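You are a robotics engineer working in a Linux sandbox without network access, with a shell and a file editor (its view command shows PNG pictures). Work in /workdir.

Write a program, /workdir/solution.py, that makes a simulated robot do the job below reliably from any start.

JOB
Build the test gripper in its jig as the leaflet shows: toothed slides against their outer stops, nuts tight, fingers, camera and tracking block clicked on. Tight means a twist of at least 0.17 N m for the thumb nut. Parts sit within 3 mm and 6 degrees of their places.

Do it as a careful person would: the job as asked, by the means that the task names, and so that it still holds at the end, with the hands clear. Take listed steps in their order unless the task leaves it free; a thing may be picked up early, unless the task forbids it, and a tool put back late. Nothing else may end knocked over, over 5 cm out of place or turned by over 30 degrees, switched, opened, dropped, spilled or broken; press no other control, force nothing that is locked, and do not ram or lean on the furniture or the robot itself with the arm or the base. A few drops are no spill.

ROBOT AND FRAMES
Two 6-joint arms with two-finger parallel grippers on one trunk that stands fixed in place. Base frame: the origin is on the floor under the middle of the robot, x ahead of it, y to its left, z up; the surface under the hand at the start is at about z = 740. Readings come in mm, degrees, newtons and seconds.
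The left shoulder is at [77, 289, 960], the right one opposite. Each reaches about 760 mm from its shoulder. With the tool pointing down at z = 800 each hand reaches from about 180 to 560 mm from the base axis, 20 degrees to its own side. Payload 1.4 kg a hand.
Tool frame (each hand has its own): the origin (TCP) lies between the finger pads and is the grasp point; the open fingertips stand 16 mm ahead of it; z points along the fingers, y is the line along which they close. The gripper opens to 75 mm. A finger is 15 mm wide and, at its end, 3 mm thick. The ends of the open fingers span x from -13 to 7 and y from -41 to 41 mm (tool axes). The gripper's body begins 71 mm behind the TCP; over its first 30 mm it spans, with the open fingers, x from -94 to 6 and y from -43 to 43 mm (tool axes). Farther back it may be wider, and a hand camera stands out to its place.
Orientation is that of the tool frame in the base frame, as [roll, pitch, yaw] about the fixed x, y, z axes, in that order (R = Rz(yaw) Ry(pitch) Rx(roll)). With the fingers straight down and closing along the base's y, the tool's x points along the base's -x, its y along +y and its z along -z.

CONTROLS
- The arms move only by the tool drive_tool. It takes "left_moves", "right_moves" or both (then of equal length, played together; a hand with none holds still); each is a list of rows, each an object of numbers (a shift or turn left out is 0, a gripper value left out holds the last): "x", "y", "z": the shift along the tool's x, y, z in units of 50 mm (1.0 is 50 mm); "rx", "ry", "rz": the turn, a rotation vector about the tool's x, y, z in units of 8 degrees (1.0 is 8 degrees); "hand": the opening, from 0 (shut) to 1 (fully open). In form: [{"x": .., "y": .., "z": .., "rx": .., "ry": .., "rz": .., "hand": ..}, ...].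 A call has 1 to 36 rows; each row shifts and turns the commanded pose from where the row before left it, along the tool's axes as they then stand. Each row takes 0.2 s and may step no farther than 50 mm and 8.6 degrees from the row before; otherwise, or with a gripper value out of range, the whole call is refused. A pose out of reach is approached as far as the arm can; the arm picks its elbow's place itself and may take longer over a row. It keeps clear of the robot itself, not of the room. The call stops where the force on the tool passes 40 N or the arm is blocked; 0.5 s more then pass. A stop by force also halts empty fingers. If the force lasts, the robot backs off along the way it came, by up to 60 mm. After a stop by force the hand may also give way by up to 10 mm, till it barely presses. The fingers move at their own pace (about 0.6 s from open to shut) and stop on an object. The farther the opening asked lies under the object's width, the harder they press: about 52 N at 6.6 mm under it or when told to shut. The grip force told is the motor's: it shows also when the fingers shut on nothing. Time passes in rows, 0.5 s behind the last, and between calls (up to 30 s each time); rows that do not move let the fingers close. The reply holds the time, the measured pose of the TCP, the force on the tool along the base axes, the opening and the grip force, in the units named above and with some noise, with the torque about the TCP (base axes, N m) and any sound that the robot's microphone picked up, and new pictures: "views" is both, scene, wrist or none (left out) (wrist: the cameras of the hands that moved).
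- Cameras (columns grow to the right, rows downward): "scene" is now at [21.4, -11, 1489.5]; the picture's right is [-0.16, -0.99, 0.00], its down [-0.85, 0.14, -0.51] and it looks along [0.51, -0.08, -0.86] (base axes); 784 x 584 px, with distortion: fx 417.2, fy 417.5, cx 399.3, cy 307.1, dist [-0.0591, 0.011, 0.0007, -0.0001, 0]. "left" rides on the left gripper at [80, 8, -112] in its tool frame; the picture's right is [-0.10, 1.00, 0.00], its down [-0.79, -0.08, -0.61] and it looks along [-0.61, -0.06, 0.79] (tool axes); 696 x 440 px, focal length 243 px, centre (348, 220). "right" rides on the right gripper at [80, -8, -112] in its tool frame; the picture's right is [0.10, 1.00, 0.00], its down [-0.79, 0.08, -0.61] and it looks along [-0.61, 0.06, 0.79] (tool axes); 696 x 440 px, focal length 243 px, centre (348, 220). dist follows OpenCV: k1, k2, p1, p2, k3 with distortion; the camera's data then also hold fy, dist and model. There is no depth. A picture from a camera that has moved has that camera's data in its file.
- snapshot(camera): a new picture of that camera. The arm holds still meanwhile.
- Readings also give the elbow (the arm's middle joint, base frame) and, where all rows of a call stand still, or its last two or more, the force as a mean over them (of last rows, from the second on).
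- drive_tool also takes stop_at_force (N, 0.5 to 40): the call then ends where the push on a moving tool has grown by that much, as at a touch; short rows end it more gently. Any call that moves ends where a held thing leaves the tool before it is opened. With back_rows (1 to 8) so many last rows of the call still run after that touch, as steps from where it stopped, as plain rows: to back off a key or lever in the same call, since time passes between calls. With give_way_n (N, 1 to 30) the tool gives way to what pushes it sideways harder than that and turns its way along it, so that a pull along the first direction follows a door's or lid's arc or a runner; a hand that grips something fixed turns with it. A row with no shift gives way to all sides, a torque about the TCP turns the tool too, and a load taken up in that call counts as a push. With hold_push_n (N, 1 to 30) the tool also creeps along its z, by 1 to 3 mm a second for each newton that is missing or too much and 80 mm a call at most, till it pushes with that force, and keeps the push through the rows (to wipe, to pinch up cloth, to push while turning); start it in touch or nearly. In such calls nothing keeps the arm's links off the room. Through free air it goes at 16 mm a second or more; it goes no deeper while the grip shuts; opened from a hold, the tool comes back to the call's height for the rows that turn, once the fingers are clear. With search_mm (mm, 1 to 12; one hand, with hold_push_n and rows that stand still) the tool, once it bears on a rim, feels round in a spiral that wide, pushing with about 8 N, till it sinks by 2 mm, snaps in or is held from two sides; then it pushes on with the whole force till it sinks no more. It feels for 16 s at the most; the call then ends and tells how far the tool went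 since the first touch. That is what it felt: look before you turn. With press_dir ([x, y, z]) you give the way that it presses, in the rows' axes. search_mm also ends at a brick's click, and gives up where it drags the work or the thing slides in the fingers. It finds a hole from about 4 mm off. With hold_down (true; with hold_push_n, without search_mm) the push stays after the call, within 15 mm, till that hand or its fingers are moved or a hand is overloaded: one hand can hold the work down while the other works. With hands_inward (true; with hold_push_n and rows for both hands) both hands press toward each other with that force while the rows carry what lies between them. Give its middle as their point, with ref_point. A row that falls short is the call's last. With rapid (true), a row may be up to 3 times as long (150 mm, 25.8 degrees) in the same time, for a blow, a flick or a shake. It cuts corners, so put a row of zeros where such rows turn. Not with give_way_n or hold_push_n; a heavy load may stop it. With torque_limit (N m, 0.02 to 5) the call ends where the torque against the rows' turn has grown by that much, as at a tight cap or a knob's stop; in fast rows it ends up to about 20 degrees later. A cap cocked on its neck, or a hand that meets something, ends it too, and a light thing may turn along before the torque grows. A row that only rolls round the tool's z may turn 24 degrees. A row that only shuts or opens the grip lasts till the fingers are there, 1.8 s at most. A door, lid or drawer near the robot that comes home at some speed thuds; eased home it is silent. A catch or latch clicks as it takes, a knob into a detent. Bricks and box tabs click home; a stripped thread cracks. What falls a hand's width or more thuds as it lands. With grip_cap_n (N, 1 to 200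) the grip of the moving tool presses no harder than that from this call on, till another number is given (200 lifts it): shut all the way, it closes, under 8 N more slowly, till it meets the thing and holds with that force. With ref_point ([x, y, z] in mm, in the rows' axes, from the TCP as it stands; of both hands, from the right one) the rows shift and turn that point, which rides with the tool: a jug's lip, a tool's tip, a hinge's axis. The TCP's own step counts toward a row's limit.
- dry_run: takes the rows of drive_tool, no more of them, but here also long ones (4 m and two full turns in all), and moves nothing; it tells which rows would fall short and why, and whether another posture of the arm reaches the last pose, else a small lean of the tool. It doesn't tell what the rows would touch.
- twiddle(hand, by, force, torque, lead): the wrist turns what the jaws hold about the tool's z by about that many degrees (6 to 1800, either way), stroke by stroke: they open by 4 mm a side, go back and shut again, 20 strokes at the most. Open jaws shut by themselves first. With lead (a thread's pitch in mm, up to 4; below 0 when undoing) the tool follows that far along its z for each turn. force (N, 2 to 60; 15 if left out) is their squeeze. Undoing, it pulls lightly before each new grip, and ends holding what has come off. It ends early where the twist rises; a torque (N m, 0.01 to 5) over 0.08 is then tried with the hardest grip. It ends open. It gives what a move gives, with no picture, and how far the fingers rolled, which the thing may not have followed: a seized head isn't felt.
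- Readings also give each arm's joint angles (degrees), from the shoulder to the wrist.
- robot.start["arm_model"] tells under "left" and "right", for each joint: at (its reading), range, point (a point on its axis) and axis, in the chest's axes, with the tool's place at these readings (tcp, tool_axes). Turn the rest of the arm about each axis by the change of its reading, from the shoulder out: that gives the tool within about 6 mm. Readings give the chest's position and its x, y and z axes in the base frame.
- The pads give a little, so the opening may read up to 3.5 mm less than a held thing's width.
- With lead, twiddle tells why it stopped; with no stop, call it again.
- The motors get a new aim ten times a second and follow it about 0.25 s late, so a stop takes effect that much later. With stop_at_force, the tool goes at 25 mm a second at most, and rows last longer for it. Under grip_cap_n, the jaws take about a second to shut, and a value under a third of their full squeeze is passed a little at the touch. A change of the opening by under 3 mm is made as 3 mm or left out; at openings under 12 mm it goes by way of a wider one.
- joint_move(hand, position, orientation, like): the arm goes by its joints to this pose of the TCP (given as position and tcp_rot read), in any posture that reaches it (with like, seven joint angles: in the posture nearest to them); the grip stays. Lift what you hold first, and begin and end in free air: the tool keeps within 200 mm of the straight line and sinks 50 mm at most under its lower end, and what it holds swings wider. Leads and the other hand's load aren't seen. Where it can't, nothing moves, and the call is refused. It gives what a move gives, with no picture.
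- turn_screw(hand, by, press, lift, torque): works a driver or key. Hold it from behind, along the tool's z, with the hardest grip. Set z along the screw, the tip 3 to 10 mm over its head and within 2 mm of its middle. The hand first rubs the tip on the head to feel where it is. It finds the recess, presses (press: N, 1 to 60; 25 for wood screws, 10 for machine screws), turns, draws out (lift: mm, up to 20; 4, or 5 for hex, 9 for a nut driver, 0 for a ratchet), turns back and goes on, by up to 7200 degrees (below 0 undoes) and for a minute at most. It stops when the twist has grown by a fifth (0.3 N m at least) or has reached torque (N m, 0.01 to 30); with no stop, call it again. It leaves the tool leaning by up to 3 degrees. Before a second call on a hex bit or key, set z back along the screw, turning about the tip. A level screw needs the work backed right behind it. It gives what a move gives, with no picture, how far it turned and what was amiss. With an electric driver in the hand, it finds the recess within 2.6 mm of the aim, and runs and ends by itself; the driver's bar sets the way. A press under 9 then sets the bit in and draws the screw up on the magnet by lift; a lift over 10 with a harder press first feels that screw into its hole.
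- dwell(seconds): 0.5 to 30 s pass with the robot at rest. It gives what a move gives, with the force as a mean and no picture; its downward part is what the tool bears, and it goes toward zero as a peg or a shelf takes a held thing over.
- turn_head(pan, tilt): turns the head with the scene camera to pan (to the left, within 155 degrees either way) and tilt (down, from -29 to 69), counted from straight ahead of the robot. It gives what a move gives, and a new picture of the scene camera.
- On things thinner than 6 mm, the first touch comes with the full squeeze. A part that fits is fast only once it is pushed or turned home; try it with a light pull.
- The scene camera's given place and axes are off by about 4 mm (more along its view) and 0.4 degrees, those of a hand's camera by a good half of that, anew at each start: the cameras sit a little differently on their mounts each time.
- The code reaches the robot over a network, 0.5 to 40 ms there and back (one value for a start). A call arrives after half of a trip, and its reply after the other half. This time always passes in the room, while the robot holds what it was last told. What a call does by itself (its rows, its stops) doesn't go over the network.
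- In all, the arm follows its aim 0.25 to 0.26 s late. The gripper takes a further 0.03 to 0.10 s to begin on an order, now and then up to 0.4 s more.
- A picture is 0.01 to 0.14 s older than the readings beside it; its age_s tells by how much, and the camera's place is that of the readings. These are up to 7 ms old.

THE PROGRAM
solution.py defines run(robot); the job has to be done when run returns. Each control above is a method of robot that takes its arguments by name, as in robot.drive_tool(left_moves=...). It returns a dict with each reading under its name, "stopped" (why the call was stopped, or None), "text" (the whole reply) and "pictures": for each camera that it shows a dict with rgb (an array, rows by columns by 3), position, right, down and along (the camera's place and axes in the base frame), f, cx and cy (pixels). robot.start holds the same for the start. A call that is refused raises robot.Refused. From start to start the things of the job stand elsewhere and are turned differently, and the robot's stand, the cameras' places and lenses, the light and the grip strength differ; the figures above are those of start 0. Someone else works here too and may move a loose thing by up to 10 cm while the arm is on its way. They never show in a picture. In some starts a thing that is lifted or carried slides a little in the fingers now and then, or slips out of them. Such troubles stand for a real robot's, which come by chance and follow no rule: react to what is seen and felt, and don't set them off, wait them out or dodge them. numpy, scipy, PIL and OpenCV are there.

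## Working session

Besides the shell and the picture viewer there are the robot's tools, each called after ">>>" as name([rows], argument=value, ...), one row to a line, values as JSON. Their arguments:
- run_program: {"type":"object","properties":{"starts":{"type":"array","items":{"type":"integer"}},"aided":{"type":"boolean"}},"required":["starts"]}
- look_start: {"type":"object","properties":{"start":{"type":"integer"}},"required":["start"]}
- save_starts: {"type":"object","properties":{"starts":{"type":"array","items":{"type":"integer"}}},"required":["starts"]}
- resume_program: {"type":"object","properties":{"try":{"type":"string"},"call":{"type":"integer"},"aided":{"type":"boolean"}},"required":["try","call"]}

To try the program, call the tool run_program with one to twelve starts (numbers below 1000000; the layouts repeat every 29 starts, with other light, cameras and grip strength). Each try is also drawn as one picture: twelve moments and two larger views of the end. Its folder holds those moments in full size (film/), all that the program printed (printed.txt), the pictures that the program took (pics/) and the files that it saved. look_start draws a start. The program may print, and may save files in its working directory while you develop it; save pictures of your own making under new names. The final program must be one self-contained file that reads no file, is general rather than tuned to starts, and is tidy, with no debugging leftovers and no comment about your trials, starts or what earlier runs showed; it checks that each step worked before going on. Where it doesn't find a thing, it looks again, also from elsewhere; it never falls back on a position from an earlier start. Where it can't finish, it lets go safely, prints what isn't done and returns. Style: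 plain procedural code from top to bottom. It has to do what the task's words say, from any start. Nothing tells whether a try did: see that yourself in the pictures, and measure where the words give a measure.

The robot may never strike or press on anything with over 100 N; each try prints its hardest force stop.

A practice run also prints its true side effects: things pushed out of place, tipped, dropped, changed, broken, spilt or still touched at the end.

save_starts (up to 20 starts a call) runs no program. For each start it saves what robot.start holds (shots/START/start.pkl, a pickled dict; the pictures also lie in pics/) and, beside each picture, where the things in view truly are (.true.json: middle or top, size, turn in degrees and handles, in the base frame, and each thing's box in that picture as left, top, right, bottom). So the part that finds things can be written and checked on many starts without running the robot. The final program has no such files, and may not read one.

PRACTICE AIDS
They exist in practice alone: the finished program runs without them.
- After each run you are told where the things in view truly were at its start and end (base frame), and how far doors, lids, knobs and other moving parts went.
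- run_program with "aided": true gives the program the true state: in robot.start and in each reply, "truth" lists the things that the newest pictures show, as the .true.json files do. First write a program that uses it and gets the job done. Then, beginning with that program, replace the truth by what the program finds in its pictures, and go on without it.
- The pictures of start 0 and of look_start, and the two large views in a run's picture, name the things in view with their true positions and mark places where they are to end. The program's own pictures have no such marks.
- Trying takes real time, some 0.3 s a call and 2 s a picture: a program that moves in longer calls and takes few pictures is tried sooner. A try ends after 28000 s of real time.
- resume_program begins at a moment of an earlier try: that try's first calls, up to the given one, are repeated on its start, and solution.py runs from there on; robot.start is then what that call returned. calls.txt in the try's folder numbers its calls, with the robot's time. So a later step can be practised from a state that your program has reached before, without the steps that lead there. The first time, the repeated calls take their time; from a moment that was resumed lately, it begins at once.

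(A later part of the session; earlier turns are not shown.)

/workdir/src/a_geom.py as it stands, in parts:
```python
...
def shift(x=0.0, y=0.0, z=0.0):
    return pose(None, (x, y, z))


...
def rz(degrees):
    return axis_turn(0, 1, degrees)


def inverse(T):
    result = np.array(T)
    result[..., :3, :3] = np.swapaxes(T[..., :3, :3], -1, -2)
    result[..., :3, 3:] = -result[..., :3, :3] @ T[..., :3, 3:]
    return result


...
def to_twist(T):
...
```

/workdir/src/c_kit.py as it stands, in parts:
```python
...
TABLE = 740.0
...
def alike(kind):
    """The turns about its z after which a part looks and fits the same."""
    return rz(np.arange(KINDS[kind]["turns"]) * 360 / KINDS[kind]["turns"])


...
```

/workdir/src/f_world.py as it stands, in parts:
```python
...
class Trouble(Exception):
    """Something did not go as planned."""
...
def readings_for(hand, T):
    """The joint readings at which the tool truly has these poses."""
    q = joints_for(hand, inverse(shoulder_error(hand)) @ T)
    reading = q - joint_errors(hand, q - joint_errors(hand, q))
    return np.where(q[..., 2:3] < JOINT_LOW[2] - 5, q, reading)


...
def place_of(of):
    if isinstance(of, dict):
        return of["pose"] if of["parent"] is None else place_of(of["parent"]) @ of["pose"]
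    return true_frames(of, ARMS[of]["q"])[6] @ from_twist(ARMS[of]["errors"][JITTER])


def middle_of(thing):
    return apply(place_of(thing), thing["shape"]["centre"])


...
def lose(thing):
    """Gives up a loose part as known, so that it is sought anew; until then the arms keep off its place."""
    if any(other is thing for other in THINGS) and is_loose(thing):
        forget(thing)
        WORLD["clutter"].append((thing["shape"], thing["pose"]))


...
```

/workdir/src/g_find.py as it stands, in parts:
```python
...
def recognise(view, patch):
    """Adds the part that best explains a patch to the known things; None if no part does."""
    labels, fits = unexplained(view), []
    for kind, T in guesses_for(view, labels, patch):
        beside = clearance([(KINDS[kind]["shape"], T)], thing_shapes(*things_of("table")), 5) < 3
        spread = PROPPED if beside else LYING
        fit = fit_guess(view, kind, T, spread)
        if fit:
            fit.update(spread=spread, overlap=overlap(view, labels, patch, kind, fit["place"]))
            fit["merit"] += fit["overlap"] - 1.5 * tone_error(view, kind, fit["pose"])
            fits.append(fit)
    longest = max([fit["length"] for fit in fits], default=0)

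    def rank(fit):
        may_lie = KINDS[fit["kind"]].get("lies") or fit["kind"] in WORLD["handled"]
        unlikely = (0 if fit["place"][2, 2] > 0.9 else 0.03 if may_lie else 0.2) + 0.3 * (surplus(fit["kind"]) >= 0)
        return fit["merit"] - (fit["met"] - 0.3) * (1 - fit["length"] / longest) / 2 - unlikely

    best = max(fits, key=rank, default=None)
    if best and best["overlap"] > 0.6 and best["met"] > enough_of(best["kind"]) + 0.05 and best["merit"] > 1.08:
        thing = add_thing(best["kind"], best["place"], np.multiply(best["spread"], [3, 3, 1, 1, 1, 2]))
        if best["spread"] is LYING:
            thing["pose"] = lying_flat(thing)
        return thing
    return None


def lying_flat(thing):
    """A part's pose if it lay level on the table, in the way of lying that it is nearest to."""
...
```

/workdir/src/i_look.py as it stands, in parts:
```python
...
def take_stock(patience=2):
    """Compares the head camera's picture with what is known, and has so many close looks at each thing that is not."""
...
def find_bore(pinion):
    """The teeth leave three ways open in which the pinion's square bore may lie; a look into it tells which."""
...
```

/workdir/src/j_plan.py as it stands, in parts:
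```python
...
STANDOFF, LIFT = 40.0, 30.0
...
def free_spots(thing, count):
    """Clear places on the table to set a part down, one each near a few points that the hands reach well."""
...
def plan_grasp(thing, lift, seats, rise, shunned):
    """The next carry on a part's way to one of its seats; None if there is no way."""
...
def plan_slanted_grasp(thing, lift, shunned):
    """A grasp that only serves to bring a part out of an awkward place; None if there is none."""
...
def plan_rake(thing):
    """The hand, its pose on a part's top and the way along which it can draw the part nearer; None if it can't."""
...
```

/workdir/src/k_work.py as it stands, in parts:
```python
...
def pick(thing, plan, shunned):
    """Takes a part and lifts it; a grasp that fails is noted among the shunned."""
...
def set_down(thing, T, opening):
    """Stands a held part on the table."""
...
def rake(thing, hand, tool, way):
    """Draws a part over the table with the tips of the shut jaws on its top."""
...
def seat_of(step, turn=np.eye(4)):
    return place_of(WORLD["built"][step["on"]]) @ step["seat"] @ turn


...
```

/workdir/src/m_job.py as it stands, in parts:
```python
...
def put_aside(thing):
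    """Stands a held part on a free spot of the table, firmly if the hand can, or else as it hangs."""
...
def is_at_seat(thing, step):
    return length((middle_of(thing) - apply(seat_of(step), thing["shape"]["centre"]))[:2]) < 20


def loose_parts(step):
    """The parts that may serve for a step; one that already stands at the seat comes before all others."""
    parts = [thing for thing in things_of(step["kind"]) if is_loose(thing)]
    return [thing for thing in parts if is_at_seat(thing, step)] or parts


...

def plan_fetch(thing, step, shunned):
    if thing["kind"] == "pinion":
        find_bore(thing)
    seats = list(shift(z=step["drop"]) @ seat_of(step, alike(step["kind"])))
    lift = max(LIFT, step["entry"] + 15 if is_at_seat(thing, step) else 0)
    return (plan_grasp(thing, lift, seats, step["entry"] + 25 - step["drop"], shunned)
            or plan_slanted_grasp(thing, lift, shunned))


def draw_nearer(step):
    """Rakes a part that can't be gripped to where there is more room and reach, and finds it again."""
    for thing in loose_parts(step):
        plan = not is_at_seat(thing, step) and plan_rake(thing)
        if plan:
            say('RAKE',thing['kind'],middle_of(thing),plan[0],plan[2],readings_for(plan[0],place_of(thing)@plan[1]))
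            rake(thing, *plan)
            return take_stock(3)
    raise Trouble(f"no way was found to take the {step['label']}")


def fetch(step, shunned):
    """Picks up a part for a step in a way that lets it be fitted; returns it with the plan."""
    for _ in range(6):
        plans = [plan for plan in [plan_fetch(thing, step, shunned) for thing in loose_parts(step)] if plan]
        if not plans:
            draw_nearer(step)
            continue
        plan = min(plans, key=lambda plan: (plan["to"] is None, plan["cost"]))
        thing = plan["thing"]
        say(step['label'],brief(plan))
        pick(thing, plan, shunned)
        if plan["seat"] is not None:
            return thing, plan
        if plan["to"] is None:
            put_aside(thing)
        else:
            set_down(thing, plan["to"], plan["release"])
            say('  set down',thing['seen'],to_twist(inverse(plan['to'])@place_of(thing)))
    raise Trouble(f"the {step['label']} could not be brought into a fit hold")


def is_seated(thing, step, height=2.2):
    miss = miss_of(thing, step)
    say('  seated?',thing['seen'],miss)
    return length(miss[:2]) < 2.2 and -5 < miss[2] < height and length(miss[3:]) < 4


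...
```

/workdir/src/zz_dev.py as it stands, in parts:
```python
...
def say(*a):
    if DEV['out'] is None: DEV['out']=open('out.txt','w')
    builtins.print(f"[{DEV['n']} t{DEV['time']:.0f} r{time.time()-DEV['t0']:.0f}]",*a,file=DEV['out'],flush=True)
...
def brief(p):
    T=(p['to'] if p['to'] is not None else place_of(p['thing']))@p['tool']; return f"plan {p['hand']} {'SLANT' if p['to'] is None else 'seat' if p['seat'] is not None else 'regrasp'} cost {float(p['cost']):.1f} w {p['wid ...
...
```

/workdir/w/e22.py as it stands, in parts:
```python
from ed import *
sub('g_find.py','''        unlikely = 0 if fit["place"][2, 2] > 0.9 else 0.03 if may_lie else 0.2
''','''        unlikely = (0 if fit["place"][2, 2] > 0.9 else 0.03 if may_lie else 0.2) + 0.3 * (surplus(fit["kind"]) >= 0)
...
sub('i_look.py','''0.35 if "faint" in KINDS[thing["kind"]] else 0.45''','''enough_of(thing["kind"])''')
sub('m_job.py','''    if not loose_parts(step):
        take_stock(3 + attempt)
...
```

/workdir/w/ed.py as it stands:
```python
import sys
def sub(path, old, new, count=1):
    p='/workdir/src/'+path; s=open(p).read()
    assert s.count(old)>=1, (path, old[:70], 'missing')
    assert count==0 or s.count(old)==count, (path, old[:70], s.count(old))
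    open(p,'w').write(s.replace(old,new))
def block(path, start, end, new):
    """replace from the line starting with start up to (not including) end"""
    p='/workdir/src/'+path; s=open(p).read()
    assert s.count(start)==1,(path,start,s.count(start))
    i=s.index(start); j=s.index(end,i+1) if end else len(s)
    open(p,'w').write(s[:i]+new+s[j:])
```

View /workdir/w/a.png

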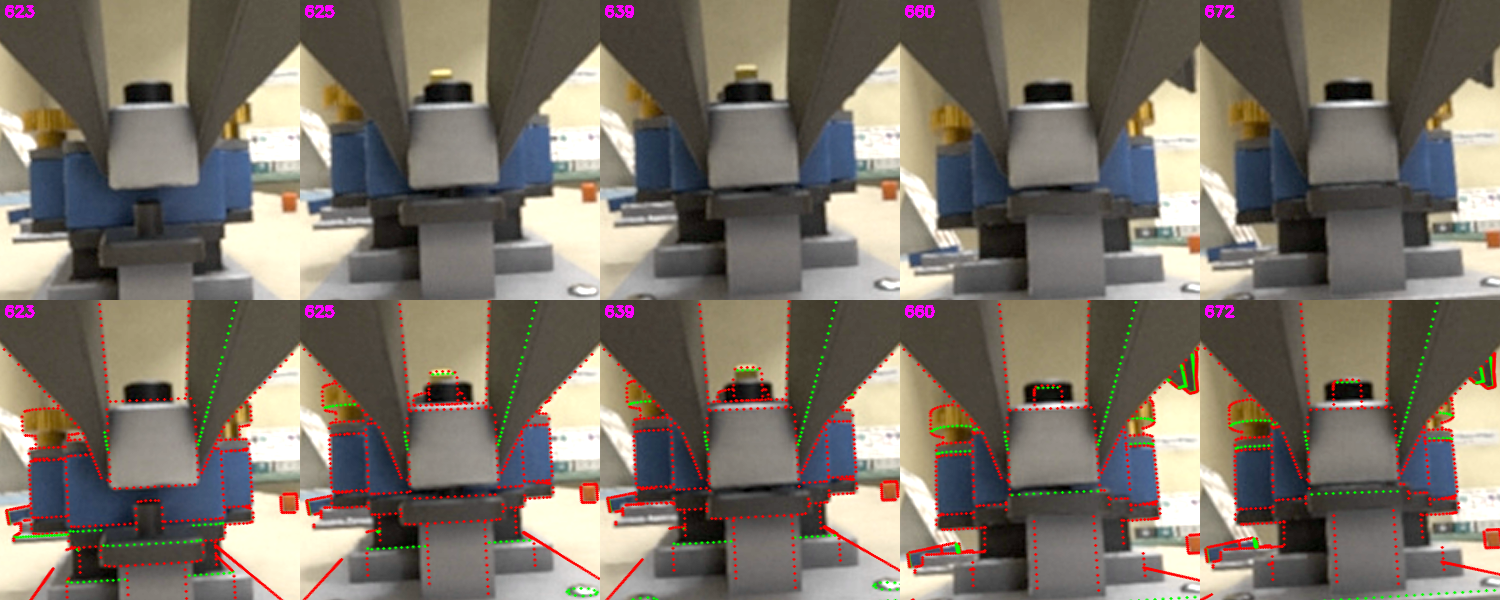

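```bash
cd /workdir/w && cat > e25.py <<'E'
from ed import *
sub('g_find.py','''0.03 if may_lie else 0.2)''','''0.03 if may_lie else 0.35)''')
sub('g_find.py','''            thing["pose"] = lying_flat(thing)
        return thing''','''            thing["pose"] = lying_flat(thing)
        thing["unread"] = best["kind"] == "block" and best["place"][2, 2] < 0.9
        return thing''')
block('m_job.py','def plan_fetch','def is_seated','''def plan_fetch(thing, step, shunned):
    """A block that was found lying may have its marker anywhere out of view, so its way leads first to standing up."""
    if thing["kind"] == "pinion":
        find_bore(thing)
    seats = list(shift(z=step["drop"]) @ seat_of(step, alike(step["kind"])))
    if thing.get("unread"):
        seats = [shift(*spot, TABLE) @ rz(yaw) for spot in free_spots(thing, 3) for yaw in range(0, 360, 30)]
    lift = max(LIFT, step["entry"] + 15 if is_at_seat(thing, step) else 0)
    return (plan_grasp(thing, lift, seats, step["entry"] + 25 - step["drop"], shunned)
            or plan_slanted_grasp(thing, lift, shunned))


def draw_nearer(step):
    """Rakes a part that can't be gripped to where there is more room and reach."""
    for thing in loose_parts(step):
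        plan = not is_at_seat(thing, step) and plan_rake(thing)
        if plan:
            say('RAKE',thing['kind'],middle_of(thing),plan[0],plan[2],readings_for(plan[0],place_of(thing)@plan[1]))
            return rake(thing, *plan)
    raise Trouble(f"no way was found to take the {step['label']}")


def fetch(step, shunned):
    """Picks up a part for a step in a way that lets it be fitted; returns it with the plan."""
    for _ in range(7):
        plans = [plan for plan in [plan_fetch(thing, step, shunned) for thing in loose_parts(step)] if plan]
        if not plans:
            draw_nearer(step)
            take_stock(3)
            continue
        plan = min(plans, key=lambda plan: (plan["to"] is None, plan["cost"]))
        thing = plan["thing"]
        say(step['label'],brief(plan))
        pick(thing, plan, shunned)
        if plan["seat"] is not None and not thing.get("unread"):
            return thing, plan
        if plan["to"] is None:
            put_aside(thing)
        else:
            set_down(thing, plan["to"], plan["release"])
            say('  set down',thing['seen'],to_twist(inverse(plan['to'])@place_of(thing)))
        if not thing["seen"] or plan["seat"] is not None:
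            lose(thing)
            take_stock(3)
    raise Trouble(f"the {step['label']} could not be brought into a fit hold")


''')
E
python3 e25.py; cd ..; cat x/res.py; ./rs 053_start54 10
```

```text
def run(robot):
    restore(robot,CK); resync()
    try:
        for step in STEPS[FIRST:]:
            checkpoint(f"s{STEPS.index(step)}")
            keep_trying(do_step, step, [])
            if step["label"] == "near thumb nut": keep_trying(retighten)
        checkpoint("s15")
        for hand in HANDS: keep_trying(draw_out, hand)
        clear_hands()
    except Exception: say(traceback.format_exc())
    say('END')
2754 solution.py
[868 t1607 r1346] CHECKPOINT s10 call 868
```

>>> resume_program(try="053_start54", call=868)

```text
start 54: the program ran to its end; ended at 2051 s after 267 calls; force stops 0; side effects: none; picture: runs/054_start54/film.png
truly, at the start (base frame, mm): servo motor middle [544.0, 228.0, 766.0], turned -154.0 degrees; driver card middle [665.0, -264.0, 762.0], turned -90.0 degrees; guide deck middle [445.0, 82.0, 752.0], turned -29.0 degrees; brass pinion middle [473.0, 239.0, 749.0], turned 48.0 degrees; toothed slide middle [546.0, -246.0, 753.0], turned 22.0 degrees; toothed slide middle [487.0, -446.0, 753.0], turned -35.0 degrees; slotted cover middle [714.0, 235.0, 748.0], turned 96.0 degrees; rubber fingertip middle [475.0, -216.0, 749.0], turned 73.0 degrees; rubber fingertip middle [595.0, -378.0, 749.0], turned -162.0 degrees; thumb nut middle [485.0, -164.0, 748.0], turned -85.0 degrees; gripper finger middle [732.0, -208.0, 748.0], turned 112.0 degrees; thumb nut middle [412.0, -109.0, 748.0], turned 54.0 degrees; gripper finger middle [562.0, -452.0, 748.0], turned 32.0 degrees; wrist camera middle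 [584.0, -305.0, 752.0], turned -136.0 degrees; tracking block middle [721.0, -85.0, 752.0], turned -126.0 degrees; tennis ball middle [490.0, 371.0, 777.0], turned -109.0 degrees
truly, at the end (base frame, mm): guide deck middle [594.0, -71.0, 786.0], turned -90.0 degrees; brass pinion middle [595.0, -71.0, 800.0], turned 0.0 degrees; toothed slide middle [603.0, -54.0, 804.0], turned 90.0 degrees; slotted cover middle [594.0, -71.0, 807.0], turned 90.0 degrees; rubber fingertip middle [595.0, -42.0, 853.0], turned 90.0 degrees; rubber fingertip middle [595.0, -100.0, 853.0], turned -90.0 degrees; thumb nut middle [633.0, -71.0, 812.0], turned -76.0 degrees; gripper finger middle [595.0, -107.0, 832.0], turned -90.0 degrees; thumb nut middle [557.0, -71.0, 812.0], turned 87.0 degrees; gripper finger middle [595.0, -35.0, 832.0], turned 90.0 degrees; wrist camera middle [595.0, -141.0, 789.0], turned 179.0 degrees; tracking block middle [595.0, -1.0, 786.0], turned -90.0 degrees; tennis ball middle [490.0, 371.0, 777.0], turned -109.0 degrees; small grey dish middle [490.0, 371.0, 750.0], turned -109.0 degrees
```

```bash
cd /workdir && cat build.sh && wc -l src/*.py && ls runs | tail -20
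```

```text
#!/bin/bash
# usage: build.sh [experiment.py]  -> solution.py (dev build when an experiment is given)
cd /workdir
if [ -n "$1" ]; then cat src/[a-z]_*.py src/zz_dev.py "$1" > solution.py; else cat src/[a-z]_*.py > solution.py; fi
python3 -m py_compile solution.py && wc -l solution.py
   151 src/a_geom.py
   203 src/b_shapes.py
   255 src/c_kit.py
   187 src/d_edges.py
   112 src/e_arm.py
   302 src/f_world.py
   234 src/g_find.py
   160 src/h_move.py
   261 src/i_look.py
   185 src/j_plan.py
   326 src/k_work.py
    73 src/l_nuts.py
   236 src/m_job.py
    56 src/zz_dev.py
  2741 total
050_start8
050_start9
051_start16
051_start25
051_start27
051_start6
052_start25
053_start29
053_start30
053_start31
053_start32
053_start33
053_start34
053_start35
053_start36
053_start41
053_start54
053_start56
053_start57
054_start54
```

```bash
cd /workdir
./build.sh x/full.py && cat x/full.py && cat src/zz_dev.py && cat tr
```

```text
2746 solution.py
_run=run
def run(robot):
    try: _run(robot)
    except Exception: say(traceback.format_exc())
    say('END')
# ======== development harness (not part of the final program) ========
import builtins, pickle, time, os, sys, traceback
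np.set_printoptions(suppress=True,precision=2,linewidth=200,legacy='1.25')
DEV=dict(n=0,out=None,views=0,log=[],t0=time.time(),time=0,keep=False)
def say(*a):
    if DEV['out'] is None: DEV['out']=open('out.txt','w')
    builtins.print(f"[{DEV['n']} t{DEV['time']:.0f} r{time.time()-DEV['t0']:.0f}]",*a,file=DEV['out'],flush=True)
_call=call
def call(control,driven=(),**k):
    r=_call(control,driven,**k); DEV['n']+=1; DEV['time']=r.get('time',DEV['time'])
    if r.get('truth') is not None: DEV['truth']=r['truth']
    extra=[l for l in r['text'].split('\n') if l and not l.startswith(('time','left_','right_','chest','head pan','stops so far')) and 'joints allow a turn' not in l]
    if control!='snapshot' and (extra or r['stopped']): say('  TEXT',r['stopped'],extra)
    DEV['last']=r
    return r
def state():
    return dict(ARMS=ARMS,THINGS=[{k:v for k,v in t.items()} for t in THINGS] and THINGS,WORLD={k:v for k,v in WORLD.items() if k!='robot'},n=DEV['n'])
class _P(pickle.Pickler):
    def persistent_id(s,o):
        if isinstance(o,dict) and 'probes' in o:
            return next((k for k in KINDS if KINDS[k]['shape'] is o),None)
class _U(pickle.Unpickler):
    def persistent_load(s,k): return KINDS[k]['shape']
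def checkpoint(name,**extra):
    _P(open(f'ck_{name}.pkl','wb')).dump(dict(state(),**extra)); say('CHECKPOINT',name,'call',DEV['n'])
def restore(robot,path):
    d=_U(open(path,'rb')).load(); ARMS.clear(); ARMS.update(d['ARMS']); THINGS[:]=d['THINGS']; WORLD.clear(); WORLD.update(d['WORLD'],robot=robot); DEV['n']=d['n']; DEV['last']=robot and robot.start; return d
_look=look
def look(camera):
    before=list(THINGS); v=_look(camera)
    gone=[t['kind'] for t in before if not any(t is u for u in THINGS)]
    say('  look',camera,' '.join(DEV.pop('ms',[])),('GONE '+str(gone)) if gone else '')
    DEV['views']+=1
    S=blockers(v); names=[next((k for k in KINDS if KINDS[k]['shape'] is b),None) for b,T in S]
    pickle.dump(dict(camera=camera,C=camera_located(v)[0],told=v['told'],f=v['f'],centre=v['centre'],things=[(n,T) for n,(b,T) in zip(names,S) if n],
        hands={h:(place_of(h),ARMS[h]['opening']) for h in HANDS},png=cv2.imencode('.jpg',v['rgb'],[1,96,cv2.IMWRITE_JPEG_SAMPLING_FACTOR,0x111111])[1]),open(f"v{DEV['n']:04d}.pkl",'wb'))
    return v
_recognise=recognise
def recognise(view,patch):
    t0=time.time(); t=_recognise(view,patch)
    say('  recognise',patch['place'].round(),round(patch['area']),patch['colours'],'->',t and (t['kind'],t['pose'][2,:3].round(2)),round(time.time()-t0,1)); return t
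def report():
    for h in HANDS: say(h,'\n',ARMS[h]['errors'][:4])
    for t in THINGS: say(t['kind'],middle_of(t).round(1),round(heading(place_of(t)[:3,0]),1),place_of(t)[2,:3])
def rel(thing,step):
    H=WORLD['housing']; T,rates=relative(located(H),located(thing))
    seat=min(step['seat']@alike(step['kind']),key=lambda S:gap(S,T)[1])
    return f"miss {to_twist(inverse(seat)@T)} sd {np.sqrt(np.diag(rates@WORLD['cov']@rates.T))} F {ARMS[thing['parent']]['force'] if is_held(thing) else ''}"
def brief(p):
    T=(p['to'] if p['to'] is not None else place_of(p['thing']))@p['tool']; return f"plan {p['hand']} {'SLANT' if p['to'] is None else 'seat' if p['seat'] is not None else 'regrasp'} cost {float(p['cost']):.1f} w {p['width']} {p['opening']} {p.get('release')} grip {p['grip'][:3,3]} tcp {p['tool'][:3,3]} lean {angle_between(T[:3,2],-UP):.0f} q {readings_for(p['hand'],T).round()}"
def resync():
    for hand in HANDS:
        T=link_frames(hand,ARMS[hand]['q'])[6]; T[:3,3]=T[:3,3].round(1); e=Rotation.from_matrix(T[:3,:3]).as_euler('xyz',degrees=True).round(1); T[:3,:3]=Rotation.from_euler('xyz',e,degrees=True).as_matrix()
        call('joint_move',[hand],hand=hand,position=T[:3,3].tolist(),orientation=e.tolist()); ARMS[hand]['aim']=T
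if '__file__' not in globals() or 'solution' in __file__:
    def print(*a): say('PRINT',*a)
#!/bin/bash
# tr RUN : troubles of each start of a run
for d in /workdir/runs/${1}_start*; do echo "== $(basename $d)"; grep -a 'PRINT\|Traceback\|Error\|CHECKPOINT\|  slide ' $d/out.txt | grep -v 'is in place' | awk '/CHECKPOINT/{c=$5; next} {print c, $0}' | sed -E 's/ r[0-9]+\]/]/; s/PRINT (Trouble: )?//; s/; the commanded pose.*//' | cut -c1-${2:-130}; done
```

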